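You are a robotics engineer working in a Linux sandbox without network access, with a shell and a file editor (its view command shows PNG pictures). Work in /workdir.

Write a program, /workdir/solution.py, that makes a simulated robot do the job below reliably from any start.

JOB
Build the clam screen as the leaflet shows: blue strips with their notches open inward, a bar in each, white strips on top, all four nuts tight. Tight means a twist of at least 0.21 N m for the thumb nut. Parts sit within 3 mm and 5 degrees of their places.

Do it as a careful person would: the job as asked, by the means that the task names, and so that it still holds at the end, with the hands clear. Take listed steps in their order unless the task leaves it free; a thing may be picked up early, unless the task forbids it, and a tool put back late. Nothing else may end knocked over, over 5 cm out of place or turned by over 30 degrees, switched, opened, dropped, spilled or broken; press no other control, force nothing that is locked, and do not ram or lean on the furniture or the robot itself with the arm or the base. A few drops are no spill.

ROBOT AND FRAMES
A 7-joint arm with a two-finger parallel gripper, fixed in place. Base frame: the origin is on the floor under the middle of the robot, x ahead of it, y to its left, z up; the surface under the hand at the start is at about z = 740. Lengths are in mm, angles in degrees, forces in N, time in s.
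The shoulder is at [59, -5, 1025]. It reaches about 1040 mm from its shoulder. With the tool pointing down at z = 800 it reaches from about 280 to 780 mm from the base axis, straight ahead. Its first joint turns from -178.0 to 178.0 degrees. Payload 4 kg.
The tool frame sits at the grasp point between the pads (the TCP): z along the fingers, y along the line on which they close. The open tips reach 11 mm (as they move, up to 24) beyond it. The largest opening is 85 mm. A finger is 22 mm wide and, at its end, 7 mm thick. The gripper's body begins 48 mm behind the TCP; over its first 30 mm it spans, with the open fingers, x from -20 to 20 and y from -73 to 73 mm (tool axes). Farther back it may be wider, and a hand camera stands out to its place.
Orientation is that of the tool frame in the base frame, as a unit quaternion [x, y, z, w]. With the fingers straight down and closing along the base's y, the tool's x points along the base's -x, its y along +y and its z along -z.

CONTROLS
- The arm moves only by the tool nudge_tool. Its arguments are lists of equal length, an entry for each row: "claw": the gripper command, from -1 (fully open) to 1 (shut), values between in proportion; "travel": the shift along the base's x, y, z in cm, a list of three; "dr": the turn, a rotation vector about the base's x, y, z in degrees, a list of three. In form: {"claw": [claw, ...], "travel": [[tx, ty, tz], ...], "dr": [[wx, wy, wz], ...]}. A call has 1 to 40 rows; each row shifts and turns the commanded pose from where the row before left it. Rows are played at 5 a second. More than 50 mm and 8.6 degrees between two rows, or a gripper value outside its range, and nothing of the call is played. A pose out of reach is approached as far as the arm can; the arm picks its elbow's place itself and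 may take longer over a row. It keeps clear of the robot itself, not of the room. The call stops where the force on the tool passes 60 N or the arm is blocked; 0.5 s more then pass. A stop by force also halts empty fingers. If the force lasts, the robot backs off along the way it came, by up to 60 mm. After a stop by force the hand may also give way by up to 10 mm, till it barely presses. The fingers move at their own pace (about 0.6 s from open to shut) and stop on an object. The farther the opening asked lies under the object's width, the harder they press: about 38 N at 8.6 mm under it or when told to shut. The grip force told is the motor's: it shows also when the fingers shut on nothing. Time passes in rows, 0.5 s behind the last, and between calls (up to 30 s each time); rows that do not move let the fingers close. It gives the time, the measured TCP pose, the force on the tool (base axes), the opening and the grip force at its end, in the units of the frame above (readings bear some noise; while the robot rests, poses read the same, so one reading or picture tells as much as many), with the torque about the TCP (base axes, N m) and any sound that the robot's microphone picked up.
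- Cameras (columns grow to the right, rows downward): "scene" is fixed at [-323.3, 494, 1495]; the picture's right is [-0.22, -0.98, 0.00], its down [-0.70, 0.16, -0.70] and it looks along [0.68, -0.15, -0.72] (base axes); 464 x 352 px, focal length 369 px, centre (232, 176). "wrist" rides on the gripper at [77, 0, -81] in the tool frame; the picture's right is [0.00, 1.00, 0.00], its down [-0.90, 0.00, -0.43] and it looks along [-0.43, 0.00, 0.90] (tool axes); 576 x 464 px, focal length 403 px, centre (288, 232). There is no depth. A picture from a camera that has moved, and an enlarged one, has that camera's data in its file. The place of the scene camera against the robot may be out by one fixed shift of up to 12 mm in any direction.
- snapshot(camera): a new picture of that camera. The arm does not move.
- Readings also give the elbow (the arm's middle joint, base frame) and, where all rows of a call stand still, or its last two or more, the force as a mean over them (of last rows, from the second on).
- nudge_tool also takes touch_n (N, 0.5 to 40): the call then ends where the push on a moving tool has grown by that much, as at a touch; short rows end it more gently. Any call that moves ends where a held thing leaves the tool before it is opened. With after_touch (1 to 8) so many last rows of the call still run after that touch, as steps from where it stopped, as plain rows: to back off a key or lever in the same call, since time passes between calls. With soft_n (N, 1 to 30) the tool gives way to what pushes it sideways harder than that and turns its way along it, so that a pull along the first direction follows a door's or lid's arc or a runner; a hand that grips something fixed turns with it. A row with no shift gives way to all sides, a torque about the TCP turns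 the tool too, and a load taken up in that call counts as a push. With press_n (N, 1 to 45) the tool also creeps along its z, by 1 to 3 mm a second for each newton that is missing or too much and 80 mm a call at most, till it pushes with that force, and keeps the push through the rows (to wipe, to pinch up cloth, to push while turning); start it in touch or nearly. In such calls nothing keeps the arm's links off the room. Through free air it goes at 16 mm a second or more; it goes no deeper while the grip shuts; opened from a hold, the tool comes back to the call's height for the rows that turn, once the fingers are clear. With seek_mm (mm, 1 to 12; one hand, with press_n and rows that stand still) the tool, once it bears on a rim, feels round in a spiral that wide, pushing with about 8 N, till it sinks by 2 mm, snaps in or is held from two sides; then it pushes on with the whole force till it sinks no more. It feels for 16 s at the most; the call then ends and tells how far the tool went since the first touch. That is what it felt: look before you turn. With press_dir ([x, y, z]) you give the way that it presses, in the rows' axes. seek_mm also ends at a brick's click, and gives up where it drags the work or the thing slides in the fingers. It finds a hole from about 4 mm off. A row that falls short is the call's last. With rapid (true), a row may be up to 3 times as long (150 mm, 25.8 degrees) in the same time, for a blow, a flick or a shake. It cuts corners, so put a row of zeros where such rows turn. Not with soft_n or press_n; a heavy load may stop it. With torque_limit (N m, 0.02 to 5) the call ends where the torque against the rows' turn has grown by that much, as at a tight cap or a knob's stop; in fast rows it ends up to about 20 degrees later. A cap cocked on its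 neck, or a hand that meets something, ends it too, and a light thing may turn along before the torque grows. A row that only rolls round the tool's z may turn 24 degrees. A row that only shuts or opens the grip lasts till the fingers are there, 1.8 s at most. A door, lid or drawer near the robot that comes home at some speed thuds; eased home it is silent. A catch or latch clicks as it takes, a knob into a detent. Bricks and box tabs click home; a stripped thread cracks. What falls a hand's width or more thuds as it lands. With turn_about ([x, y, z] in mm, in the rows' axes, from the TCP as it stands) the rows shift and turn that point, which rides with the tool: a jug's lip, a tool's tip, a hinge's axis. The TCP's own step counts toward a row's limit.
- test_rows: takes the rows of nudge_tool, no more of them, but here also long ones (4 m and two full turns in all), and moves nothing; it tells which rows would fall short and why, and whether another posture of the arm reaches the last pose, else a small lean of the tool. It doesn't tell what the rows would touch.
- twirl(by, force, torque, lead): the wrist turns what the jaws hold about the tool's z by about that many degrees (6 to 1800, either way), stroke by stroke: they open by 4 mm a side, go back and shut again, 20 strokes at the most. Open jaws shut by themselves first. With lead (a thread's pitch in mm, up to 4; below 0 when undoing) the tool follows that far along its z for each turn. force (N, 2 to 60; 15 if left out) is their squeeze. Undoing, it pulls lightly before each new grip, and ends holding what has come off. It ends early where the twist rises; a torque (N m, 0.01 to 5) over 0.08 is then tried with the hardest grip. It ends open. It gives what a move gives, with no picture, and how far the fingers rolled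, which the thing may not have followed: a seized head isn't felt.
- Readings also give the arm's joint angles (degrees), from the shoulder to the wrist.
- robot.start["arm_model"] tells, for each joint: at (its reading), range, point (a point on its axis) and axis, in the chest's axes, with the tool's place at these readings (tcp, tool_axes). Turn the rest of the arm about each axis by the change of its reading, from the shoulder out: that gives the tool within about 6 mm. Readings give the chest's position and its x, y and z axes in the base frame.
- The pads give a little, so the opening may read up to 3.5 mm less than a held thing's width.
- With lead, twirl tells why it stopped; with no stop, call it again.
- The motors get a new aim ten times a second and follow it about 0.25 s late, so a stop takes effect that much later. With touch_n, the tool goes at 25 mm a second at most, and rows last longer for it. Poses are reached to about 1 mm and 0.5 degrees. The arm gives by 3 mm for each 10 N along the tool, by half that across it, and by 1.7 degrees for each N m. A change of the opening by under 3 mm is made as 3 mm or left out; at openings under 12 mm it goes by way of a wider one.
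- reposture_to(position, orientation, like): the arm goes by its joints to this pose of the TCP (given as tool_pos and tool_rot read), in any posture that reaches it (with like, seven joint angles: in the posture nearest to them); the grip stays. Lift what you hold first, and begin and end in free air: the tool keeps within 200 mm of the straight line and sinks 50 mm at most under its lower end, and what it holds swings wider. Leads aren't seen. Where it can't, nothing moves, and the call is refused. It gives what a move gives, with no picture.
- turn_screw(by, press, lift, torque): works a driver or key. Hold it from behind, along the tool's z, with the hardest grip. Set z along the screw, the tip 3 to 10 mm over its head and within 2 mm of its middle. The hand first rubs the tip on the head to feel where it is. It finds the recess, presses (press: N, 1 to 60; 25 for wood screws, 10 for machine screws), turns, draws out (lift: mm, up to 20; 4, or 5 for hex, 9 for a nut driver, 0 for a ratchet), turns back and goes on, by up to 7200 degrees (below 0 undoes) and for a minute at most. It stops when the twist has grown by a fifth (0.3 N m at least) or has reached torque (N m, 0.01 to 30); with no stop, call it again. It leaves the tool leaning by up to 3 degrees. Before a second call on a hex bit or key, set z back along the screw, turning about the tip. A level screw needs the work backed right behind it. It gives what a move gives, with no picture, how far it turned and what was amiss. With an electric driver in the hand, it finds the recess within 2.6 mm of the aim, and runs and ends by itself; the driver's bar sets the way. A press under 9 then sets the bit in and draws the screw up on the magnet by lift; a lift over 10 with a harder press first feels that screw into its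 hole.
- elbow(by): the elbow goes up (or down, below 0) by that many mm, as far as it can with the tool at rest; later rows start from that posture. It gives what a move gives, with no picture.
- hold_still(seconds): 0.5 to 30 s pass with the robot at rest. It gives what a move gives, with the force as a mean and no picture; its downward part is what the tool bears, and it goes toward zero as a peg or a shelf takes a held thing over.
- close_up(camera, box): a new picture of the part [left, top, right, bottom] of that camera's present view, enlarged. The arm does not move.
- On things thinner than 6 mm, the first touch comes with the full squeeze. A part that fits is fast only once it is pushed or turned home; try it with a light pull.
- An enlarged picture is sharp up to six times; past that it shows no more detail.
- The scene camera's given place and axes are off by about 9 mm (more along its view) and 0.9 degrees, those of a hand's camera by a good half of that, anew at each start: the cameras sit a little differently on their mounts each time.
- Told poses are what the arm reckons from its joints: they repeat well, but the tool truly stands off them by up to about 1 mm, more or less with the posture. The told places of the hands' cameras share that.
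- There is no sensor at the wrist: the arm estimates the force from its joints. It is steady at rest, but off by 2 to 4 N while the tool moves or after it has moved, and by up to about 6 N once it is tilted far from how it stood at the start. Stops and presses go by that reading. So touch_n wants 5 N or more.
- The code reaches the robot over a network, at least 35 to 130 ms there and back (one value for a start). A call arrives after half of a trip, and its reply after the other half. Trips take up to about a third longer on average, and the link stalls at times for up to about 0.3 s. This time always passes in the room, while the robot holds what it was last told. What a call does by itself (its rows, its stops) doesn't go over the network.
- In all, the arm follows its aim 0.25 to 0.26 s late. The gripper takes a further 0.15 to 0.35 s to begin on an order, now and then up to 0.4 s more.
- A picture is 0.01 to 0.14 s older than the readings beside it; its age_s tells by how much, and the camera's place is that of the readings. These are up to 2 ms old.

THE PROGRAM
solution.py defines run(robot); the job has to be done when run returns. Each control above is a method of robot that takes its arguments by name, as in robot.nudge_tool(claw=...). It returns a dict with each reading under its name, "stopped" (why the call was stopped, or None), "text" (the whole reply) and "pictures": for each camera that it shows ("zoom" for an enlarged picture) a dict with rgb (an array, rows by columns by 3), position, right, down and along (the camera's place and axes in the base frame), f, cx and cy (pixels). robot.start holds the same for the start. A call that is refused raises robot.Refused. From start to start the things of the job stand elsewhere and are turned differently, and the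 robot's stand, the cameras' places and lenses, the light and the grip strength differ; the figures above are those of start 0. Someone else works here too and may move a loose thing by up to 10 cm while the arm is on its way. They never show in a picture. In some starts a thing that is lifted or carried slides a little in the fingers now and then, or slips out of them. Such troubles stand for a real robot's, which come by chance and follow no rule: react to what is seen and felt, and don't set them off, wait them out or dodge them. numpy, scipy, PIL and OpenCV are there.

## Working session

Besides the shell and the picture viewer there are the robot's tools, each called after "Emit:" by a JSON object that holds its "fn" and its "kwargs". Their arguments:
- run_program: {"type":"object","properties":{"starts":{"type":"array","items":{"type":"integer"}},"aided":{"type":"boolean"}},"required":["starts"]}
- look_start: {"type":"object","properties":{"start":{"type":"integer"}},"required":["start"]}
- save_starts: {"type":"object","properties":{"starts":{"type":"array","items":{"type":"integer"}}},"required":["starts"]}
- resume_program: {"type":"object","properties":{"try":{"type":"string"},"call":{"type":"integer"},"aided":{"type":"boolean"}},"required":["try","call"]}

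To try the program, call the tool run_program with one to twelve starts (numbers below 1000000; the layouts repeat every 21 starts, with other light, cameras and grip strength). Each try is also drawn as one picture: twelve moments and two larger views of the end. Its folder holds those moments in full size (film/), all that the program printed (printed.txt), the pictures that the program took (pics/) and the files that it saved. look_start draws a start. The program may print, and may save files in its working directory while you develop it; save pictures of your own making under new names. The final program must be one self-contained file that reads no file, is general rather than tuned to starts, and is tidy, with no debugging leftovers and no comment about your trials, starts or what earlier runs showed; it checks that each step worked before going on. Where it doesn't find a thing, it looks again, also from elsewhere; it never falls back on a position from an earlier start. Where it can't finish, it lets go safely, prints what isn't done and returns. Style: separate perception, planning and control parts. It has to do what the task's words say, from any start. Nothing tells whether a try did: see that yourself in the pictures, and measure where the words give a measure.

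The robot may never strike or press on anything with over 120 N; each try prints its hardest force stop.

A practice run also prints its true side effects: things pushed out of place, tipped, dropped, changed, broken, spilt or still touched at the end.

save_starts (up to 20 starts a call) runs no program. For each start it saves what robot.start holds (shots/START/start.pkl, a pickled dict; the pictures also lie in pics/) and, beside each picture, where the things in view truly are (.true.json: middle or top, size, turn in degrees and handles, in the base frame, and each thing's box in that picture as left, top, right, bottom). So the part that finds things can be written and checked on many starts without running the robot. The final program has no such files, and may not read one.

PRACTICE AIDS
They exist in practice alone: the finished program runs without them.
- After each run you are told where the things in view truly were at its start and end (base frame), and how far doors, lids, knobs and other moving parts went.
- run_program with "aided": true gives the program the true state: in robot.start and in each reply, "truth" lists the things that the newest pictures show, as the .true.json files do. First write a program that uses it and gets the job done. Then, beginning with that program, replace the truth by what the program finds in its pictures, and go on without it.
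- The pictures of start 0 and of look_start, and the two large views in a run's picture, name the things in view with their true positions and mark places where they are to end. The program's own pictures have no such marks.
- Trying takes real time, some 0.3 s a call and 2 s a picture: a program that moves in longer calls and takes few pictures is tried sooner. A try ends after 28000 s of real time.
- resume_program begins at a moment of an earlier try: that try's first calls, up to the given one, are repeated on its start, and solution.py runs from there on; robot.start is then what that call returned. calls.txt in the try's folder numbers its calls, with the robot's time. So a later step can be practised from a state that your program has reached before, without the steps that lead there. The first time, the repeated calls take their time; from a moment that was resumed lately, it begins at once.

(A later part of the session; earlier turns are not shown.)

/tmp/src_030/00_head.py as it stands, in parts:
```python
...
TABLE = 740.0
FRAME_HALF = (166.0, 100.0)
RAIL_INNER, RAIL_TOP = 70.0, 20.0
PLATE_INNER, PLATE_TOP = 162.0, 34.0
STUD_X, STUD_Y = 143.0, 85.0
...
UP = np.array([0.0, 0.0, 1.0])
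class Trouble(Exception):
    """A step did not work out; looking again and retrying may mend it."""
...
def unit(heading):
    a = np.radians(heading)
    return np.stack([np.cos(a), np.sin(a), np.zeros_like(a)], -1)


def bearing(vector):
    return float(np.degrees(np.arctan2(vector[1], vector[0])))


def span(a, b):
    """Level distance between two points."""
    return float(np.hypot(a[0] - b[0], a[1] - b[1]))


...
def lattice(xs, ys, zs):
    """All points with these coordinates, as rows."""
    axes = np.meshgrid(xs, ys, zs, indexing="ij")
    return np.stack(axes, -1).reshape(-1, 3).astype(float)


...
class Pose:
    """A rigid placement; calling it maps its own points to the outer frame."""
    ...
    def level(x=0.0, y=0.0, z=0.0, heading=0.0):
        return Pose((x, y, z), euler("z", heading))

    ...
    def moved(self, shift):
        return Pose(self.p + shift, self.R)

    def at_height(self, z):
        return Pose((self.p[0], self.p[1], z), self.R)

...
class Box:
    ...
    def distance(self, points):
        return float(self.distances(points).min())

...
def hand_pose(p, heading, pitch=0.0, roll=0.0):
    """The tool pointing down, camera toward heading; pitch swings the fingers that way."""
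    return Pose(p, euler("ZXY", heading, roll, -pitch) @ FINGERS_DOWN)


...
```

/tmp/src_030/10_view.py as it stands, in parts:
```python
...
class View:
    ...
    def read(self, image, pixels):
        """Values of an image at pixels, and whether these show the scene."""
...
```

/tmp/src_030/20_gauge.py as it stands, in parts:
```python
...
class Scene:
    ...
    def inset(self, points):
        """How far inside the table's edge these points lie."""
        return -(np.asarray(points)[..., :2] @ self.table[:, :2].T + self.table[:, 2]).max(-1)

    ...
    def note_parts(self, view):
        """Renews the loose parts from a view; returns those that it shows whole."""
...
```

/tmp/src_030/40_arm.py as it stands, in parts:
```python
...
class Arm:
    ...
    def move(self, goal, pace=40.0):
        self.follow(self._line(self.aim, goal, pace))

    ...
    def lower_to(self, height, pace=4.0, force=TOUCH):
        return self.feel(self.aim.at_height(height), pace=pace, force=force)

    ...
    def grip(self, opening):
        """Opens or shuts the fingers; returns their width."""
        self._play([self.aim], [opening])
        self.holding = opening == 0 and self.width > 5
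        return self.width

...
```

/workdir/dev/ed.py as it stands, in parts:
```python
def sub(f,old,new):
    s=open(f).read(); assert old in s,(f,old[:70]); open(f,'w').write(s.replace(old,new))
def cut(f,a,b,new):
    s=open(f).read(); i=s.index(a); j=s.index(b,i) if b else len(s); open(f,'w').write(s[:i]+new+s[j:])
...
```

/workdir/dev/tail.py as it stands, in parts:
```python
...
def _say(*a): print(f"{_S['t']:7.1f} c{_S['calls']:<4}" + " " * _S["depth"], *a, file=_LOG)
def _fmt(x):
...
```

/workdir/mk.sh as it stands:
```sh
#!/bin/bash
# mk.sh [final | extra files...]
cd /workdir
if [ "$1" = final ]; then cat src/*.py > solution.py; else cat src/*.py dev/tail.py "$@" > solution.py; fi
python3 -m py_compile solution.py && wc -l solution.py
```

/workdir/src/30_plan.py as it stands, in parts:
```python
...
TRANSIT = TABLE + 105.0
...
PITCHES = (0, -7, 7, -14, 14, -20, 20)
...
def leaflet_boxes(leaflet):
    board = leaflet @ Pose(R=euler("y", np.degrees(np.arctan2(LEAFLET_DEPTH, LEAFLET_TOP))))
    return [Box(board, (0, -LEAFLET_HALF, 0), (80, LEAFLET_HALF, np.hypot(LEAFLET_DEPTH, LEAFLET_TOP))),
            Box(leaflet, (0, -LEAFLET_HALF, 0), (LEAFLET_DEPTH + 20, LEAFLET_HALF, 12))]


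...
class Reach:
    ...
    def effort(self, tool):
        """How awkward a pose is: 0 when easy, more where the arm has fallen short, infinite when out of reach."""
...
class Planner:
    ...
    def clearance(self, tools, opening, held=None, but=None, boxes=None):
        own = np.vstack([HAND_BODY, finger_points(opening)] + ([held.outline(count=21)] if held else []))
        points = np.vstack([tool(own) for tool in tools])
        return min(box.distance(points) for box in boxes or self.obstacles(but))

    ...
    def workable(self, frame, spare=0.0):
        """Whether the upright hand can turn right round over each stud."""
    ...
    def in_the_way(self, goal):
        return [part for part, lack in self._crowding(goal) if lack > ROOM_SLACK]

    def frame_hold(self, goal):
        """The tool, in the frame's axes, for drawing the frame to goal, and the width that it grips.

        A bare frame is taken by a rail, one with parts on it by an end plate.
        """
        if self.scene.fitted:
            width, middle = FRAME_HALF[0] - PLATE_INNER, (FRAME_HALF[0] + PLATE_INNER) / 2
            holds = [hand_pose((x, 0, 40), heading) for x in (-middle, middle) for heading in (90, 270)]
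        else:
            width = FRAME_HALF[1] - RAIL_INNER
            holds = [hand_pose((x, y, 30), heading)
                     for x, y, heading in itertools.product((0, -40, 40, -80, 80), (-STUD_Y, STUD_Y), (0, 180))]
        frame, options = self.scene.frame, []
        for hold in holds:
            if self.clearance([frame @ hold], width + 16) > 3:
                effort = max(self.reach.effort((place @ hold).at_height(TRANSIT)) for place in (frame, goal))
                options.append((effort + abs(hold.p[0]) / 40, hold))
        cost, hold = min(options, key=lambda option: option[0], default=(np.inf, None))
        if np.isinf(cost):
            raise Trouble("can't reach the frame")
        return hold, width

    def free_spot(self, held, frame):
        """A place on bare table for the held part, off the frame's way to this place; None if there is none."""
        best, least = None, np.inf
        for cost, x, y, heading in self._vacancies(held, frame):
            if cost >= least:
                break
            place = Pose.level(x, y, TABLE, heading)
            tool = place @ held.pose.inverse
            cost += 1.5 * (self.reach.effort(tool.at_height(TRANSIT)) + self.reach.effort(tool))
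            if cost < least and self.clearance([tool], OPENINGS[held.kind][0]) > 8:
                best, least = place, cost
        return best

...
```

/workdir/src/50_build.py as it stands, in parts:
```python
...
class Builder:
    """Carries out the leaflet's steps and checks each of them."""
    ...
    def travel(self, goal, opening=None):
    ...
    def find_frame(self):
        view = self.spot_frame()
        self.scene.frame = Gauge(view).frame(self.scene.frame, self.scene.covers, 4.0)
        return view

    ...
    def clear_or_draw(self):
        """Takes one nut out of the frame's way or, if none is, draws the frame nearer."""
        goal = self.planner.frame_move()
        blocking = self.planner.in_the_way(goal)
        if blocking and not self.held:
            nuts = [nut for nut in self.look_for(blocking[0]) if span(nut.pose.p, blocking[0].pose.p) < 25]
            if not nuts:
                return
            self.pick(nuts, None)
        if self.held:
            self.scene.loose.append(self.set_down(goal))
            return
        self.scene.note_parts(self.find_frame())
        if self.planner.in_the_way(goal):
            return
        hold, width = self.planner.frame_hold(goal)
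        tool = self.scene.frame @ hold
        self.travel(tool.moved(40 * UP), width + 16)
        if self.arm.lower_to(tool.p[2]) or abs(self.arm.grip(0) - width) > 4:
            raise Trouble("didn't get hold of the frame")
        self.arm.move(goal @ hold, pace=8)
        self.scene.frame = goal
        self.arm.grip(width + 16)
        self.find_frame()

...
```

```bash
cd /workdir && sed -n 295,310p src/30_plan.py; cat dev/tail.py; cat /tmp/x7.py /tmp/x8.py; cat dev/sum.sh dev/tr.sh dev/show.sh dev/ed.py
```

```text
                    tool = turned.pose @ self.tool_on(part, pitch, roll, OPENINGS[kind][0])
                    cost += (abs(pitch) / 7) ** 1.5 / 2 + abs(roll) / (10 if kind == "bar" else 2.5)
                    cost += max(self.reach.effort(tool), self.reach.effort(tool.at_height(TRANSIT)))
                    cost += 4 * (1 - part.score) + self._doubt(tool)
                    options.append((cost, part, turned, pitch, roll, way))
        options = sorted((option for option in options if option[0] < np.inf), key=lambda option: option[0])
        for margin in (3.0, 1.0):
            for _, part, turned, pitch, roll, way in options[:120]:
                for opening in OPENINGS[kind]:
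                    pick = self.tool_on(part, pitch, roll, opening)
                    sight = self.sighting(part, pick.moved(HOVER * UP))
                    tools = [turned.pose @ tool for tool in (pick, pick.moved(8 * UP), pick.moved(HOVER * UP), sight)]
                    if self.clearance(tools, opening, but=part) > margin:
                        return part, Grasp(turned, sight, pick, self.tool_on(part, pitch, 0, opening), opening, way)
        raise Trouble(f"found no way to take the {kind}")



# ---- dev logging
import warnings; warnings.simplefilter("ignore")
import pickle as _pk, time as _tm, traceback as _tb
np.set_printoptions(suppress=True, linewidth=200, precision=2)
_LOG = open("log.txt", "w", buffering=1); _S = dict(t=0.0, calls=0, pic=0, depth=0, b=None); _REC = []
def _say(*a): print(f"{_S['t']:7.1f} c{_S['calls']:<4}" + " " * _S["depth"], *a, file=_LOG)
def _fmt(x):
    if isinstance(x, Pose): return str(np.r_[x.p, Rotation.from_matrix(x.R).as_euler("ZYX", degrees=True)])
    if isinstance(x, Part): return f"{x.kind}{_fmt(x.pose)}w{x.wall}"
    if isinstance(x, View): return f"pic{x.index}"
    if isinstance(x, (list, tuple)): return "[" + ",".join(map(_fmt, x[:4])) + "]"
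    if isinstance(x, Grasp): return f"pick{x.pick.p}{np.array(hand_angles(x.pick))} o{x.opening}"
    if isinstance(x, float): return f"{x:.2f}"
    if isinstance(x, np.ndarray) and x.size > 6: return "pts"
    return str(x)[:100]
class _Robot:
    def __init__(s, r): s._r = r; s.start = r.start; s.Refused = r.Refused
    def __getattr__(s, name):
        def call(**k):
            _S["calls"] += 1
            try: o = getattr(s._r, name)(**k)
            except s._r.Refused as e: _S["calls"] -= 1; _say("REFUSED", name, e); raise
            _S["t"] = o.get("time", _S["t"])
            if o.get("truth"): _S["truth"] = _S["last"] = o["truth"]
            extra = {x: o[x] for x in o if x not in ("stopped", "text", "time", "tool_pos", "tool_rot", "wrist_force", "wrist_torque", "width", "grasp_force", "joint angles", "elbow", "chest position", "chest axes", "pictures", "truth", "mean force") and not x.startswith("joints allow")}
            if name != "snapshot":
                opts = {x: k[x] for x in k if x not in ("claw", "travel", "dr")}
                odd = [l for l in o["text"].split("\n") if ":" not in l[:60]]
                _say(".", name[:5], len(k.get("claw", "")), opts or "", o["tool_pos"], "F", o["wrist_force"], "w", o["width"], "q", [round(q) for q in o["joint angles"]], (o["stopped"] or "")[:110], extra or "", [l[:200] for l in odd if l != o["stopped"]] or "")
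            return o
        return call
def _wrap(cls, name, quiet=False):
    f = getattr(cls, name)
    def g(self, *a, **k):
        if not quiet: _say(">", name, *map(_fmt, a), self.attempt if name == "fit" else "")
        if cls is Builder and name in ("fit", "seat_strip", "seat_bar", "seat_nut", "tighten", "withdraw", "retrieve"): _checkpoint(name)
        if cls is Gauge: _REC.append((name, self.view.index, _pk.dumps((a, k))))
        if name in ("check_strip", "check_bar", "tighten"): _say("  u", round(_S.get("u", 0), 1))
        if name == "let_go" and self.held: _S["u"] = (self.arm.pose @ self.held.pose).p[2] - TABLE
        _S["depth"] += 1
        try: r = f(self, *a, **k)
        except Trouble as e:
            _S["depth"] -= 1
            if not getattr(e, "told", 0): _say("!! TROUBLE", name, f"pic{_S['pic']}", e); e.told = 1
            raise
        _S["depth"] -= 1
        if quiet: _say("=", name, f"pic{_S['pic']}", _fmt(r))
        if name == "part" and k.get("held"): g_ = r.inverse @ self.view.tool; _say("  grip", g_.p, np.array(hand_angles(g_)))
        if cls is Eye and name == "calibrate": _say("  mount", _fmt(self.nominal.inverse @ self.mount))
        if name in ("get_bearings",): _say("  leaflet", _fmt(self.scene.leaflet), [(p.kind, round(p.score, 2)) for p in self.scene.loose]); _say("  nuts", [p.pose.p for p in self.scene.of_kind("nut")])
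        return r
    setattr(cls, name, g)
_VIEWS = {}; _CHECK = []
def _checkpoint(name):
    b = _S["b"]
    _CHECK.append((name, _S["calls"], _pk.dumps(dict(b={k: v for k, v in b.__dict__.items() if k not in ("arm", "eye", "scene", "reach", "planner", "get_bearings")}, scene=b.scene.__dict__, eye={k: v for k, v in b.eye.__dict__.items() if k not in ("robot", "arm")}, claw=b.arm.opening, aim=b.arm.aim, reach=b.reach.__dict__))))
_look = Eye.look
def _look2(self):
    v = _look(self); _S["pic"] += 1; v.index = _S["pic"]
    _VIEWS[v.index] = dict(call=_S["calls"], width=self.arm.width, reading=(v.reading.p, v.reading.R), eye=[(self.nominal.p, self.nominal.R), (self.mount.p, self.mount.R), self.offset], table=self.table_colour, truth=_S.pop("truth", None))
    return v
Eye.look = _look2
for _n, _f in list(vars(Builder).items()):
    if callable(_f) and _n not in ("__init__", "retry", "travel", "look_from", "look_at", "tool_for", "build", "lower_held", "bring_frame_in_reach", "frame_in_reach", "missing", "inspect"): _wrap(Builder, _n, _n in ("gauge_held", "underside", "touch_top", "work_down", "work_home"))
for _n, _f in list(vars(Gauge).items()):
    if callable(_f) and _n[0] != "_": _wrap(Gauge, _n, True)
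_tri = triangulate
def triangulate(s):
    r = _tri(s); _REC.append(("tri", s[0][0].index, _pk.dumps((([(v.index, p) for v, p in s], r), {}))))
    _say("= triangulate", [(v.index, round(p.score, 2)) for v, p in s], _fmt(r), r.axis[:, 2] - TABLE, "truth", sorted([(round(span(t["centre"], r.pose.p)), t["centre"], t["yaw"]) for t in _S.get("last") or []])[:1]); return r
_nl = nut_lie
def nut_lie(s):
    r = _nl(s); _REC.append(("lie2", s[0][0].index, _pk.dumps((([(v.index, p) for v, p in s], r), {}))))
    _say("= nut_lie", [v.index for v, _ in s], meeting_point(s), r.pose((0, 0, 8.5)), "tilt", round(r.pose.tilt), round(bearing(r.pose.R[:, 2]))); return r
_wrap(Planner, "righting_grasp", True); _wrap(Planner, "free_spot", True); _wrap(Scene, "stranger_in", True); _wrap(Scene, "lying_flat", True); _wrap(Eye, "calibrate", True); _wrap(Planner, "grasp", True); _wrap(Planner, "frame_move", True)
_init = Builder.__init__
def _init2(self, robot):
    if _RESUME: robot.start = dict(robot.start, **_RESUME["start"])
    _init(self, robot); _S["b"] = self
    if _RESUME:
        import base64, io
        class U(_pk.Unpickler):
            def find_class(s, m, n): return globals()[n] if n in ("Pose", "Part", "Grasp") else super().find_class(m, n)
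        st = U(io.BytesIO(base64.b64decode(_RESUME["state"]))).load()
        self.__dict__.update(st["b"]); self.scene.__dict__.update(st["scene"]); self.eye.__dict__.update(st["eye"]); self.arm.opening = st["claw"]; self.arm.holding = bool(self.held); self.arm.aim = st["aim"]; self.reach.__dict__.update(st["reach"])
        self.get_bearings = lambda: None; _S["calls"] = _RESUME["call"]
Builder.__init__ = _init2
_run = run
def run(robot):
    import sys, types
    m = sys.modules.setdefault(Pose.__module__, types.ModuleType(Pose.__module__))
    for c in (Pose, Part, Grasp): setattr(m, c.__name__, c)
    try: _run(_Robot(robot))
    except Exception: _say(_tb.format_exc()); raise
    finally:
        _say("cpu", _tm.process_time()); _pk.dump(dict(views=_VIEWS, rec=_REC, check=_CHECK), open("log.pkl", "wb"))
        print("troubles:", sum("!! TROUBLE" in l for l in open("log.txt")))
_RESUME = None

_lu = Builder.line_up; _DROP = dict(n=0, done=set())
def _line_up(self):
    key = len(self.todo)
    if key not in _DROP["done"]:
        _DROP["done"].add(key); arm = self.arm; _DROP["n"] += 1
        route = self.planner.route(arm.aim, arm.joints[6], self.tool_for(beside(self.seat)), arm.width, self.held)
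        r = (5, 6, 4, 7, 5, 3, 6)[_DROP["n"] % 7]; route = (route + route[-1:] * 9)[:r + 1]
        arm._play(route, [0] * (r - 2) + [arm.width + 14] * 3); arm.grip(0); _say("EXP drop", self.held.kind, r)
        raise Slip("test drop")
    _lu(self)
Builder.line_up = _line_up
Builder.tighten = lambda self, seat: None

_lu = Builder.line_up; _DROP = dict(n=0, done=set())
_seats = seats
def seats(): return [s for s in _seats() if s.kind != "bar"]
def _line_up(self):
    key = len(self.todo)
    if key not in _DROP["done"] and self.held.kind != "blue":
        _DROP["done"].add(key); arm = self.arm; _DROP["n"] += 1
        route = self.planner.route(arm.aim, arm.joints[6], self.tool_for(beside(self.seat)), arm.width, self.held)
        r = (5, 4, 3, 6, 4, 5, 6)[_DROP["n"] % 7]; route = (route + route[-1:] * 9)[:r + 1]
        arm._play(route, [0] * (r - 2) + [arm.width + 14] * 3); arm.grip(0); _say("EXP drop", self.held.kind, r)
        raise Slip("test drop")
    _lu(self)
Builder.line_up = _line_up
#!/bin/bash
# sum.sh prefix : short digest of runs
for r in /workdir/runs/$1*; do echo "== $(basename $r)"; sed -e 's/  */ /g' $r/log.txt | awk '
/= underside/{ if($6!=u){u=$6}; next}
/c[0-9]* u /{printf "u%s ",$4; next}
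/press_n/{printf "J(%.0f) ",u; next}
/ nudge 39 \[/{printf "O(%.0f) ",u; next}
/= strip_lift/{printf "L%s ",$6; next}
/= wall_beyond/{printf "W%s ",$6; next}
/ twirl /{match($0,/rolled.: [-0-9.]*/); printf "t%d%s ",substr($0,RSTART+9,RLENGTH-9),($0~/torque asked/?"!":""); next}
/= touch_top/{printf "top%s ",$6; next}
/> clear_or_draw/{printf "DRAW "; next}
/> set_down/{printf "SETDOWN "; next}
/> survey/{printf "S "; next}
/TROUBLE|Error|Traceback/{print "\n  " substr($0,1,150)}
END{print ""}'; done
#!/bin/bash
# tr.sh run [before] [after] [max] : log lines around troubles
grep -m ${4:-3} -B${2:-8} -A${3:-2} '!! TROUBLE' /workdir/runs/$1*/log.txt | sed -e 's/  */ /g' -e 's/ 0\. 0\. *\]/]/g' -e "s/{'touch_n': \([0-9.]*\)}/T\1/" -e 's/stopped in row \([0-9]*\): the force on the tool changed.*/TOUCH\1/' | cut -c1-${W:-190}
#!/bin/bash
# show.sh run t0 t1 [drop-regex]
awk -v a=$2 -v b=$3 '$1>a && $1<b' /workdir/runs/$1*/log.txt | sed -e 's/  */ /g' -e 's/ -\?0\. -\?0\. *\]/]/g' -e "s/{'touch_n': \([0-9.]*\)}/T\1/" -e 's/stopped in row \([0-9]*\): the force on the tool changed.*/TOUCH\1/' -e "${Q:-s/ q \[[^]]*\]//}" -e 's/ c[0-9]* / /' | grep -v "spot_frame\|find_frame\|> fit\|recover\|stranger_in\|> let_go\|> look_for\|> find \|> pick\|sight_lost\|= gauge_held\|= grasp\|${4:-zzzz}" | cut -c1-${W:-150}
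def sub(f,old,new):
    s=open(f).read(); assert old in s,(f,old[:70]); open(f,'w').write(s.replace(old,new))
def cut(f,a,b,new):
    s=open(f).read(); i=s.index(a); j=s.index(b,i) if b else len(s); open(f,'w').write(s[:i]+new+s[j:])
H,V,G,P,A,B=['/workdir/src/'+n+'.py' for n in ('00_head','10_view','20_gauge','30_plan','40_arm','50_build')]
T='/workdir/dev/tail.py'
```

```bash
cd /workdir && cat > /tmp/x10.py <<'EOF'

_fit = Builder.fit; _X = dict(done=set())
def _fit2(self):
    n = len(self.todo)
    if n in (12, 5) and n not in _X["done"] and not self.held:
        _X["done"].add(n)
        frame = self.scene.frame; best = None
        self.scene.note_parts(self.find_frame()); frame = self.scene.frame
        for d in (30, 50, 70, 90):
            for a in range(0, 360, 20):
                goal = Pose.level(*(frame.p + d * unit(a))[:2], TABLE, frame.heading + 6)
                corners = goal(lattice(*[(-half, half) for half in FRAME_HALF], 0))
                if best is None and self.scene.inset(corners).min() > 10 and not self.planner.workable(goal) and not self.planner.in_the_way(goal) and leaflet_boxes(self.scene.leaflet)[1].distance(corners) > 30:
                    try: best = goal, *self.planner.frame_hold(goal)
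                    except Trouble: pass
        _say("EXP push", best and _fmt(best[0]), _fmt(frame))
        if best:
            goal, hold, width = best
            tool = frame @ hold
            self.travel(tool.moved(40 * UP), width + 16)
            t = self.arm.lower_to(tool.p[2]); w = self.arm.grip(0); _say("EXP hold", t, w, width)
            if not t and abs(w - width) < 4:
                self.arm.move(goal @ hold, pace=8)
            self.arm.grip(width + 16)
    _fit(self)
Builder.fit = _fit2
Builder.tighten = lambda self, seat: None
EOF
./mk.sh /tmp/x10.py; ls runs | tail -3
```

```text
2207 solution.py
030_start437
030_start459
030_start481
```

Emit:
{"fn": "run_program", "kwargs": {"starts": [130,131,133], "aided": true}}

```text
start 130: the program ran to its end; ended at 871 s after 450 calls; force stops 0; side effects: none; picture: runs/031_start130/film.png
truly, at the start (base frame, mm): screen frame middle [452.0, 437.0, 769.0], turned -45.0 degrees; steel bar middle [199.0, 780.0, 750.0], turned -62.0 degrees; steel bar middle [210.0, 752.0, 750.0], turned -62.0 degrees; steel bar middle [226.0, 727.0, 750.0], turned -62.0 degrees; steel bar middle [243.0, 702.0, 750.0], turned -62.0 degrees; steel bar middle [258.0, 676.0, 750.0], turned -62.0 degrees; steel bar middle [270.0, 648.0, 750.0], turned -62.0 degrees; steel bar middle [281.0, 620.0, 750.0], turned -62.0 degrees; steel bar middle [297.0, 595.0, 750.0], turned -62.0 degrees; notched strip middle [639.0, 258.0, 748.0], turned 49.0 degrees; clamp strip middle [701.0, 172.0, 745.0], turned 46.0 degrees; notched strip middle [662.0, 194.0, 748.0], turned 44.0 degrees; clamp strip middle [763.0, 101.0, 745.0], turned 52.0 degrees; thumb nut middle [290.0, 353.0, 748.0], turned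 -142.0 degrees; thumb nut middle [205.0, 468.0, 748.0], turned 107.0 degrees; thumb nut middle [435.0, 202.0, 748.0], turned 89.0 degrees
truly, at the end (base frame, mm): screen frame middle [508.0, 424.0, 769.0], turned -40.0 degrees; steel bar middle [426.0, 495.0, 770.0], turned 140.0 degrees; steel bar middle [449.0, 474.0, 770.0], turned -40.0 degrees; steel bar middle [473.0, 455.0, 770.0], turned -40.0 degrees; steel bar middle [496.0, 433.0, 770.0], turned -40.0 degrees; steel bar middle [520.0, 414.0, 770.0], turned -40.0 degrees; steel bar middle [543.0, 394.0, 770.0], turned -40.0 degrees; steel bar middle [590.0, 354.0, 770.0], turned -40.0 degrees; steel bar middle [567.0, 374.0, 770.0], turned -40.0 degrees; notched strip middle [563.0, 489.0, 768.0], turned -40.0 degrees; clamp strip middle [640.0, 190.0, 745.0], turned 15.0 degrees; notched strip middle [452.0, 359.0, 768.0], turned 140.0 degrees; clamp strip middle [452.0, 359.0, 780.0], turned 140.0 degrees; thumb nut middle [290.0, 353.0, 748.0], turned -142.0 degrees; thumb nut middle [205.0, 468.0, 748.0], turned 107.0 degrees; thumb nut middle [435.0, 202.0, 748.0], turned 89.0 degrees
Not finished: can't bring the frame within reach. Still to fit: white, nut, nut, nut, nut.
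troubles: 4

start 131: the program ran to its end; ended at 812 s after 414 calls; force stops 0; side effects: none; picture: runs/031_start131/film.png
truly, at the start (base frame, mm): screen frame middle [421.0, 483.0, 769.0], turned -35.0 degrees; steel bar middle [37.0, 735.0, 750.0], turned -16.0 degrees; steel bar middle [65.0, 724.0, 750.0], turned -16.0 degrees; steel bar middle [94.0, 717.0, 750.0], turned -16.0 degrees; steel bar middle [124.0, 712.0, 750.0], turned -16.0 degrees; steel bar middle [153.0, 704.0, 750.0], turned -16.0 degrees; steel bar middle [181.0, 693.0, 750.0], turned -16.0 degrees; steel bar middle [209.0, 682.0, 750.0], turned -16.0 degrees; steel bar middle [238.0, 676.0, 750.0], turned -16.0 degrees; notched strip middle [527.0, 264.0, 748.0], turned 46.0 degrees; clamp strip middle [594.0, 177.0, 745.0], turned 44.0 degrees; notched strip middle [541.0, 204.0, 748.0], turned 43.0 degrees; clamp strip middle [660.0, 57.0, 745.0], turned -116.0 degrees; thumb nut middle [351.0, 260.0, 748.0], turned 152.0 degrees; thumb nut middle [251.0, 303.0, 748.0], turned 0.0 degrees; thumb nut middle [340.0, 334.0, 748.0], turned -124.0 degrees
truly, at the end (base frame, mm): screen frame middle [454.0, 453.0, 769.0], turned -37.0 degrees; steel bar middle [393.0, 500.0, 770.0], turned -37.0 degrees; steel bar middle [368.0, 518.0, 770.0], turned -37.0 degrees; steel bar middle [417.0, 481.0, 770.0], turned -37.0 degrees; steel bar middle [442.0, 462.0, 770.0], turned -37.0 degrees; steel bar middle [466.0, 444.0, 770.0], turned -37.0 degrees; steel bar middle [491.0, 424.0, 770.0], turned -37.0 degrees; steel bar middle [516.0, 407.0, 770.0], turned -37.0 degrees; steel bar middle [541.0, 388.0, 770.0], turned -37.0 degrees; notched strip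 middle [506.0, 521.0, 768.0], turned -37.0 degrees; clamp strip middle [402.0, 385.0, 780.0], turned -37.0 degrees; notched strip middle [402.0, 384.0, 768.0], turned 143.0 degrees; clamp strip middle [505.0, 521.0, 780.0], turned -37.0 degrees; thumb nut middle [516.0, 298.0, 800.0], turned 144.0 degrees; thumb nut middle [288.0, 472.0, 800.0], turned -131.0 degrees; thumb nut middle [619.0, 433.0, 800.0], turned -58.0 degrees
troubles: 2

start 133: the program ran to its end; ended at 671 s after 342 calls; force stops 0; side effects: none; picture: runs/031_start133/film.png
truly, at the start (base frame, mm): screen frame middle [450.0, 149.0, 769.0], turned -87.0 degrees; steel bar middle [521.0, 592.0, 750.0], turned -83.0 degrees; steel bar middle [522.0, 562.0, 750.0], turned -83.0 degrees; steel bar middle [527.0, 532.0, 750.0], turned -83.0 degrees; steel bar middle [534.0, 503.0, 750.0], turned -83.0 degrees; steel bar middle [538.0, 473.0, 750.0], turned -83.0 degrees; steel bar middle [538.0, 443.0, 750.0], turned -83.0 degrees; steel bar middle [539.0, 413.0, 750.0], turned -83.0 degrees; steel bar middle [545.0, 383.0, 750.0], turned -83.0 degrees; notched strip middle [455.0, -75.0, 748.0], turned 1.0 degrees; clamp strip middle [428.0, -175.0, 745.0], turned 1.0 degrees; notched strip middle [452.0, -124.0, 748.0], turned 0.0 degrees; clamp strip middle [559.0, -356.0, 745.0], turned 20.0 degrees; thumb nut middle [390.0, 403.0, 748.0], turned 152.0 degrees; thumb nut middle [264.0, -97.0, 748.0], turned -2.0 degrees; thumb nut middle [336.0, 389.0, 748.0], turned -99.0 degrees
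truly, at the end (base frame, mm): screen frame middle [447.0, 150.0, 769.0], turned -86.0 degrees; steel bar middle [440.0, 260.0, 770.0], turned 94.0 degrees; steel bar middle [445.0, 198.0, 770.0], turned 94.0 degrees; steel bar middle [442.0, 228.0, 770.0], turned 94.0 degrees; steel bar middle [445.0, 166.0, 770.0], turned 94.0 degrees; steel bar middle [447.0, 135.0, 770.0], turned -86.0 degrees; steel bar middle [452.0, 74.0, 770.0], turned -86.0 degrees; steel bar middle [450.0, 105.0, 770.0], turned -86.0 degrees; steel bar middle [454.0, 43.0, 770.0], turned -86.0 degrees; notched strip middle [362.0, 145.0, 768.0], turned 94.0 degrees; clamp strip middle [362.0, 145.0, 780.0], turned 94.0 degrees; notched strip middle [533.0, 157.0, 768.0], turned -86.0 degrees; clamp strip middle [532.0, 155.0, 780.0], turned 94.0 degrees; thumb nut middle [542.0, 13.0, 800.0], turned 96.0 degrees; thumb nut middle [523.0, 299.0, 800.0], turned 58.0 degrees; thumb nut middle [353.0, 287.0, 800.0], turned -124.0 degrees
troubles: 0
```

```bash
cd /workdir && grep -h "EXP\|TROUBLE\|frame_move\|clear_or_draw" runs/031_start13*/log.txt | cut -c1-200; W=200 dev/tr.sh 031_start130 12 3 4
```

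```text
  268.3 c128  EXP push [482.57 438.41 740.   140.76   0.     0.  ] [452.57 438.41 740.   134.76   0.     0.  ]
  275.7 c131  EXP hold False 3.9 4.0
  293.3 c142    !! TROUBLE frame pic44 the frame is not where it was
  320.4 c156   > clear_or_draw 
  320.4 c156    = frame_move pic49 [473.33 436.83 740.   137.3    0.     0.  ]
  336.1 c165   > clear_or_draw 
  336.1 c165    = frame_move pic51 [480.94 431.38 740.   136.22   0.     0.  ]
  484.9 c249   !! TROUBLE seat_bar pic72 the bar didn't drop into its notches
  503.4 c259   !! TROUBLE seat_bar pic74 the bar didn't drop into its notches
  655.4 c331  EXP push [513.82 431.64 740.   142.42   0.     0.  ] [483.82 431.64 740.   136.42   0.     0.  ]
  663.1 c334  EXP hold False 3.9 4.0
  682.5 c345    !! TROUBLE frame pic97 the frame is not where it was
  717.8 c358   > clear_or_draw 
  717.8 c358    = frame_move pic101 [499.33 408.62 740.   133.73   0.     0.  ]
  734.8 c367   > clear_or_draw 
  734.8 c367    = frame_move pic103 [499.77 408.85 740.   133.71   0.     0.  ]
  749.6 c376   > clear_or_draw 
  749.6 c376    = frame_move pic105 [499.75 408.88 740.   133.73   0.     0.  ]
  764.6 c385   > clear_or_draw 
  764.6 c385    = frame_move pic107 [499.84 408.43 740.   133.7    0.     0.  ]
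  779.4 c394   > clear_or_draw 
  779.4 c394    = frame_move pic109 [499.85 408.45 740.   133.71   0.     0.  ]
  794.3 c403   > clear_or_draw 
  794.3 c403    = frame_move pic111 [500.16 408.27 740.   133.72   0.     0.  ]
  809.1 c412   > clear_or_draw 
  809.1 c412    = frame_move pic113 [500.08 408.25 740.   133.71   0.     0.  ]
  824.2 c421   > clear_or_draw 
  824.2 c421    = frame_move pic115 [500.42 408.26 740.   133.7    0.     0.  ]
  839.1 c430   > clear_or_draw 
  839.1 c430    = frame_move pic117 [500.24 407.86 740.   133.68   0.     0.  ]
  853.9 c439   > clear_or_draw 
  853.9 c439    = frame_move pic119 [500.52 408.03 740.   133.65   0.     0.  ]
  273.2 c130  EXP push [450.59 484.41 740.   150.67   0.     0.  ] [420.59 484.41 740.   144.67   0.     0.  ]
  280.4 c133  EXP hold False 3.9 4.0
  297.4 c144    !! TROUBLE frame pic42 the frame is not where it was
  329.0 c156   > clear_or_draw 
  329.0 c156    = frame_move pic46 [441.38 466.44 740.   141.14   0.     0.  ]
  564.8 c287  EXP push [474.21 468.98 740.   148.21   0.     0.  ] [444.21 468.98 740.   142.21   0.     0.  ]
  572.3 c290  EXP hold False 3.9 4.0
  592.9 c301    !! TROUBLE frame pic82 the frame is not where it was
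  624.5 c313   > clear_or_draw 
  624.5 c313    = frame_move pic86 [455.3  452.92 740.   138.95   0.     0.  ]
  641.8 c322   > clear_or_draw 
  641.8 c322    = frame_move pic88 [454.22 447.17 740.   140.7    0.     0.  ]
  655.8 c331   > clear_or_draw 
  655.8 c331    = frame_move pic90 [450.56 448.76 740.   141.5    0.     0.  ]
  264.3 c125  EXP push None [446.9  149.97 740.    93.55   0.     0.  ]
  505.9 c250  EXP push None [446.11 150.68 740.    93.52   0.     0.  ]
 281.3 c135 = grasp pic42 [bar[270.01 649.09 745. 28.]w0,pick[11.41 0. 21.97][-0. -0. 0.] o24]
 281.3 c135 > close_on pick[11.41 0. 21.97][-0. -0. 0.] o24 
 285.1 c136 . nudge 13 [281.6, 655.5, 793.0] F [-0.8, -0.8, -0.6] w 24.4 q [74, 67, 11, 39, -10, 75, -39] 
 285.1 c137 = part pic43 [269.48 649.16 745. 28.19]
 287.0 c138 . nudge 5 T8.0 [280.2, 655.1, 766.4] F [0.9, -1.3, -1.3] w 24.4 q [74, 69, 11, 40, -11, 72, -39] 
 288.2 c139 . nudge 1 [280.1, 654.9, 766.5] F [1.0, -1.4, -0.3] w 9.9 q [74, 69, 11, 40, -11, 72, -39] 
 289.8 c140 . nudge 5 [279.7, 654.7, 790.3] F [-0.9, -0.6, -4.1] w 9.9 q [74, 67, 11, 39, -10, 74, -39] 
 289.8 c140 > line_up 
 293.3 c141 . nudge 14 [511.2, 430.9, 830.9] F [-1.2, -1.4, -2.1] w 9.9 q [47, 54, 7, 62, -6, 65, 5] 
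 293.3 c142 = part pic44 [504.42 423.02 809.42 45.03 0.01 0. ]
 293.3 c142 grip [10.81 0.37 21.4 ] [-0.1 -0. -0. ]
 293.3 c142 = gauge_held pic44 None
 293.3 c142 !! TROUBLE frame pic44 the frame is not where it was
 293.3 c142 > recover the frame is not where it was 
 293.3 c142 > fit 1
 293.3 c142 > find_frame 
--
 477.2 c246 = part pic72 [445.08 503.33 810. 46.4 -0.03 -0.02]
 477.2 c246 grip [ 8.65 0.13 22. ] [-0.04 7. 0. ]
 477.2 c246 = gauge_held pic72 None
 477.2 c246 = frame pic72 [482.54 431.62 740. 136.4]
 477.2 c246 > seat_bar 
 477.2 c246 > hover 39.00 
 478.9 c247 . nudge 5 [432.4, 491.3, 800.8] F [1.3, -1.2, -3.0] w 9.9 q [49, 51, -8, 75, 10, 48, -14] 
 478.9 c247 = underside pic72 38.80
 480.9 c248 . nudge 6 T8.0 [432.7, 492.0, 790.8] F [-0.6, -2.2, -0.4] w 9.9 q [49, 52, -8, 76, 10, 46, -14] TOUCH6
 480.9 c248 = underside pic72 28.78
 484.9 c249 . nudge 17 {'press_n': 8, 'press_dir': [0, 0, -1]} [433.3, 492.5, 790.5] F [-0.2, -2.4, 5.5] w 9.9 q [49, 52, -8, 76, 10, 46, -14] 
 484.9 c249 = underside pic72 28.46
 484.9 c249 !! TROUBLE seat_bar pic72 the bar didn't drop into its notches
 484.9 c249 > recover the bar didn't drop into its notches 
 484.9 c249 > fit 1
 484.9 c249 > find_frame 
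--
 490.6 c253 = frame pic74 [482.51 431.55 740. 136.33]
 490.6 c253 > seat_bar 
 490.6 c253 > hover 39.00 
 492.4 c254 . nudge 5 [433.1, 491.2, 800.9] F [-0.9, 0.3, -1.6] w 9.9 q [48, 51, -9, 75, 10, 47, -14] 
 494.0 c255 . nudge 5 [432.3, 491.2, 801.1] F [-0.3, -2.2, -0.8] w 9.9 q [49, 51, -9, 75, 10, 47, -14] 
 495.6 c256 . nudge 5 [432.3, 491.7, 801.1] F [0.9, -1.5, -0.6] w 9.9 q [49, 51, -9, 75, 10, 47, -14] 
 497.3 c257 . nudge 5 [432.3, 491.7, 800.6] F [0.1, -0.2, -0.7] w 9.9 q [49, 51, -8, 75, 10, 47, -14] 
 497.3 c257 = underside pic74 38.58
 499.4 c258 . nudge 6 T8.0 [432.7, 491.7, 790.4] F [-2.0, -0.7, 0.0] w 9.9 q [49, 52, -8, 76, 10, 46, -14] TOUCH6
 499.4 c258 = underside pic74 28.36
 503.4 c259 . nudge 17 {'press_n': 8, 'press_dir': [0, 0, -1]} [433.4, 492.6, 790.2] F [-0.9, -1.4, 5.2] w 9.9 q [49, 52, -8, 76, 10, 46, -14] 
 503.4 c259 = underside pic74 28.12
 503.4 c259 !! TROUBLE seat_bar pic74 the bar didn't drop into its notches
 503.4 c259 > recover the bar didn't drop into its notches 
 503.4 c259 > fit 2
 503.4 c259 > find_frame 
--
 669.6 c338 = grasp pic95 [white[700.02 174.25 740. 46.]w0,pick[61.09 0. 24.6 ][-0. 7. 0.] o40]
 669.6 c338 > close_on pick[61.09 0. 24.6 ][-0. 7. 0.] o40 
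 673.5 c339 . nudge 14 [741.4, 217.1, 790.5] F [0.5, -1.5, -0.3] w 40.3 q [9, 68, -25, 42, 21, 67, 22] 
 673.5 c340 = part pic96 [699.41 174.03 739.82 46.26 0. -0. ]
 675.5 c341 . nudge 5 T8.0 [742.3, 218.6, 763.9] F [-0.3, -0.3, -0.9] w 40.3 q [9, 70, -24, 42, 21, 65, 21] 
 676.7 c342 . nudge 1 [742.8, 218.6, 765.3] F [-0.7, -0.7, 0.4] w 22.1 q [9, 70, -24, 42, 21, 65, 21] 
 678.3 c343 . nudge 5 [741.9, 218.2, 788.8] F [-0.1, -2.0, -2.7] w 22.1 q [9, 68, -24, 42, 21, 67, 22] 
 678.3 c343 > line_up 
 682.5 c344 . nudge 18 [449.5, 520.4, 832.8] F [-1.6, -2.0, -0.1] w 22.1 q [35, 64, -43, 53, 32, 73, 70] 
 682.5 c345 = part pic97 [494.53 477.6 807.16 136.58 -0.17 0.02]
 682.5 c345 grip [62.18 -0.2 25.44] [0.14 7.05 0. ]
 682.5 c345 = gauge_held pic97 None
 682.5 c345 !! TROUBLE frame pic97 the frame is not where it was
 682.5 c345 > recover the frame is not where it was 
 682.5 c345 > fit 1
 682.5 c345 > find_frame 
```

```bash
cd /workdir && W=200 dev/show.sh 031_start130 715 766; W=200 dev/show.sh 031_start131 624 672
```

```text
 717.8 . repos 0 {'position': [588.8249750679621, 245.22003363115465, 1031.5206089658784], 'like': [32.70380912207079, 37.13347623846611, 0.0, 58.35710641587395, -14.994239623677352, 82.7900665315751,
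 717.8 = triangulate [(99, 0.92), (100, 0.93), (101, 0.92)] white[639.16 189.77 743.5 15.]w0 [8.5 8.5] truth [(1, [640.0, 190.0, 745.0], 15.0)]
 717.8 = lying_flat pic101 white[641.19 190. 740. 15.]w0
 717.8 > clear_or_draw 
 717.8 = frame_move pic101 [499.33 408.62 740. 133.73]
 721.5 . nudge 13 [472.8, 373.1, 1074.0] F [1.4, -1.6, -0.9] w 85.3 
 721.5 = frame pic102 [507.46 425.22 740. 139.75]
 725.0 . nudge 11 [382.6, 531.5, 819.0] F [-0.4, -1.9, 0.8] w 20.3 
 727.7 . nudge 10 T8.0 [382.7, 531.5, 779.6] F [0.0, 0.0, -1.0] w 20.3 
 728.9 . nudge 1 [382.4, 531.7, 779.6] F [-0.7, 0.3, -0.5] w 3.9 
 730.1 . nudge 3 [382.4, 531.4, 779.6] F [-3.4, 6.3, -0.2] w 6.0 
 731.8 . nudge 1 [382.4, 531.4, 779.6] F [0.0, 0.0, -0.1] w 20.0 
 734.8 . nudge 12 [464.2, 356.4, 1073.6] F [-0.1, 0.1, -2.7] w 85.3 
 734.8 = frame pic103 [507.77 424.85 740. 139.71]
 734.8 > clear_or_draw 
 734.8 = frame_move pic103 [499.77 408.85 740. 133.71]
 736.3 . nudge 3 [471.0, 374.8, 1073.6] F [0.1, -2.8, -0.3] w 85.3 
 736.3 = frame pic104 [507.58 424.94 740. 139.71]
 739.9 . nudge 11 [382.5, 530.9, 819.7] F [-0.8, -1.6, -1.0] w 20.3 
 742.5 . nudge 10 T8.0 [382.6, 531.2, 780.1] F [-0.7, 0.0, -0.1] w 20.3 
 743.7 . nudge 1 [382.2, 531.4, 780.0] F [-1.4, 0.2, -0.1] w 3.9 
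 744.9 . nudge 3 [382.3, 531.1, 780.1] F [-4.3, 3.1, 0.0] w 6.0 
 746.5 . nudge 1 [382.3, 531.1, 780.1] F [-1.1, -0.3, -0.5] w 20.0 
 749.6 . nudge 12 [464.1, 357.3, 1073.5] F [-0.6, -1.7, -0.3] w 85.3 
 749.6 = frame pic105 [507.75 424.88 740. 139.73]
 749.6 > clear_or_draw 
 749.6 = frame_move pic105 [499.75 408.88 740. 133.73]
 751.2 . nudge 3 [472.5, 375.1, 1073.5] F [-1.0, -2.6, -1.6] w 85.3 
 751.2 = frame pic106 [507.88 424.57 740. 139.69]
 754.8 . nudge 11 [382.7, 530.4, 820.1] F [-0.1, 0.4, -0.6] w 20.0 
 757.6 . nudge 11 T8.0 [383.2, 531.3, 779.7] F [-0.5, -0.6, 0.7] w 20.0 
 758.9 . nudge 1 [382.8, 531.3, 780.6] F [-0.3, 0.4, 1.5] w 3.9 
 760.1 . nudge 3 [382.8, 531.0, 780.7] F [-4.9, 3.1, 2.0] w 6.0 
 761.5 . nudge 1 [382.7, 530.9, 780.5] F [-1.3, -0.8, 0.4] w 20.0 
 764.6 . nudge 12 [464.2, 357.3, 1073.4] F [-0.1, -0.2, -2.8] w 85.3 
 764.6 = frame pic107 [507.84 424.43 740. 139.7]
 764.6 > clear_or_draw 
 764.6 = frame_move pic107 [499.84 408.43 740. 133.7]
 624.5 . nudge 37 [172.5, 583.2, 1022.8] F [-1.1, 0.0, 0.0] w 85.3 
 624.5 = triangulate [(84, 0.92), (85, 0.93), (86, 0.88)] white[260.7 571.44 742.61 60.08 -0.13 0. ]w0 [7.24 7.97] truth [(1, [261.0, 570.0, 745.0], -120.0)]
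 624.5 = lying_flat pic86 white[260.43 569.75 740. 60.12]w0
 624.5 > clear_or_draw 
 624.5 = frame_move pic86 [455.3 452.92 740. 138.95]
 629.1 . nudge 18 [446.7, 416.2, 1087.0] F [-2.0, -0.1, 0.5] w 85.3 
 629.1 = frame pic87 [471.15 468.81 740. 147.99]
 632.5 . nudge 11 [331.7, 555.6, 820.2] F [0.2, 0.1, 1.4] w 20.0 
 635.3 . nudge 11 T8.0 [331.5, 555.4, 780.1] F [-0.6, 0.1, 1.8] w 20.0 
 636.5 . nudge 1 [331.8, 555.2, 780.9] F [-0.3, -0.8, 0.7] w 3.9 
 637.8 . nudge 4 [333.1, 560.4, 781.0] F [2.2, 0.1, -0.3] w 6.5 
 638.8 . nudge 1 [331.1, 560.7, 780.7] F [-1.1, 0.5, 0.6] w 20.0 
 641.8 . nudge 12 [422.4, 403.6, 1086.2] F [-2.7, -0.7, 0.2] w 85.3 
 641.8 = frame pic88 [470.22 471.17 740. 146.7]
 641.8 > clear_or_draw 
 641.8 = frame_move pic88 [454.22 447.17 740. 140.7]
 643.4 . nudge 4 [443.0, 421.3, 1016.2] F [-1.2, 0.6, 1.8] w 85.3 
 643.4 = frame pic89 [470.61 470.75 740. 146.76]
 646.5 . nudge 10 [333.8, 561.2, 820.3] F [-0.7, 1.4, 0.1] w 20.3 
 649.3 . nudge 11 T8.0 [334.0, 561.1, 780.1] F [-1.4, -0.3, 0.6] w 20.3 
 650.5 . nudge 1 [333.8, 561.2, 780.1] F [-1.0, 0.1, 0.5] w 3.9 
 651.8 . nudge 4 [328.6, 552.8, 780.2] F [2.7, 2.2, -1.3] w 5.7 
 652.8 . nudge 1 [328.0, 551.1, 780.4] F [-0.7, -0.1, -0.5] w 20.0 
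 655.8 . nudge 12 [424.3, 395.6, 1087.5] F [-0.4, 1.0, 2.6] w 84.8 
 655.8 = frame pic90 [466.56 464.76 740. 147.5]
 655.8 > clear_or_draw 
 655.8 = frame_move pic90 [450.56 448.76 740. 141.5]
 657.4 . nudge 4 [440.6, 414.3, 1015.7] F [-1.3, 0.0, -0.2] w 84.8 
 657.4 = frame pic91 [466.78 464.64 740. 147.56]
 660.6 . nudge 10 [328.6, 552.7, 819.1] F [-2.2, 0.1, 1.2] w 20.3 
 663.1 . nudge 10 T8.0 [328.0, 553.3, 779.5] F [-1.4, 0.3, 0.3] w 20.3 
 664.3 . nudge 1 [327.9, 552.9, 779.1] F [-1.6, -0.8, 1.1] w 3.9 
 665.5 . nudge 3 [322.0, 551.9, 779.2] F [-0.1, 2.4, 1.8] w 3.9 
 666.6 . nudge 1 [322.0, 551.5, 779.8] F [-0.4, 0.7, -0.6] w 20.0 
 669.6 . nudge 12 [422.1, 397.0, 1087.0] F [-0.9, -0.5, 0.5] w 85.3 
 669.6 = frame pic92 [453.07 453.68 740. 142.89]
 669.6 > fetch white[ 0. -85. 35.2 0.]w0 
```

```bash
cd /workdir && cat > /tmp/e.py <<'EOF'
exec(open('dev/ed.py').read())
cut(P,'    def frame_hold(self, goal):','    def free_spot(','''    def frame_hold(self, goal):
        """How to draw the frame toward goal: the tool in the frame's axes, the width gripped, the place reached.

        A bare frame is led by a rail. One with parts on it is towed by an end plate, and trails behind that.
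        """
        frame, options = self.scene.frame, []
        if self.scene.fitted:
            width = FRAME_HALF[0] - PLATE_INNER
            for end in lattice((-PLATE_INNER - width / 2, PLATE_INNER + width / 2), 0, 0):
                place = Pose.level(*goal(end), bearing(end[0] * (goal(end) - frame(-0.6 * end)))) @ Pose(-end)
                options += [(span(place(-end), goal(-end)) / 5 + abs(pitch) / 10, hand_pose(end + 40 * UP, heading, pitch), place)
                            for heading, pitch in itertools.product((90, 270), PITCHES)]
        else:
            width = FRAME_HALF[1] - RAIL_INNER
            options = [(abs(x) / 40, hand_pose((x, y, 30), heading), goal)
                       for x, y, heading in itertools.product((0, -40, 40, -80, 80), (-STUD_Y, STUD_Y), (0, 180))]
        rated = [(cost + max(self.reach.effort((at @ hold).at_height(TRANSIT)) for at in (frame, place)), hold, place)
                 for cost, hold, place in options if self.clearance([frame @ hold], width + 16) > 3]
        cost, hold, place = min(rated, key=lambda option: option[0], default=(np.inf, None, None))
        if np.isinf(cost):
            raise Trouble("can't reach the frame")
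        return hold, width, place

''')
sub(B,'hold, width = self.planner.frame_hold(goal)','hold, width, place = self.planner.frame_hold(goal)')
sub(B,'''        self.arm.move(goal @ hold, pace=8)
        self.scene.frame = goal''','''        self.arm.move(place @ hold, pace=8)
        self.scene.frame = place''')
sub('/tmp/x10.py','goal, hold, width = best','_, hold, width, goal = best')
sub('/tmp/x10.py','for d in (30, 50, 70, 90)','for d in (70, 50, 30)')
sub('/tmp/x10.py','''try: best = goal, *self.planner.frame_hold(goal)
                    except Trouble: pass''','''try: best = goal, *self.planner.frame_hold(goal)
                    except Trouble: pass
                    if best and self.planner.workable(best[3]): best = None''')
sub('/tmp/x10.py','n in (12, 5)','n in (13, 9, 5)')
EOF
python3 /tmp/e.py; ./mk.sh /tmp/x10.py
```

```text
2209 solution.py
```

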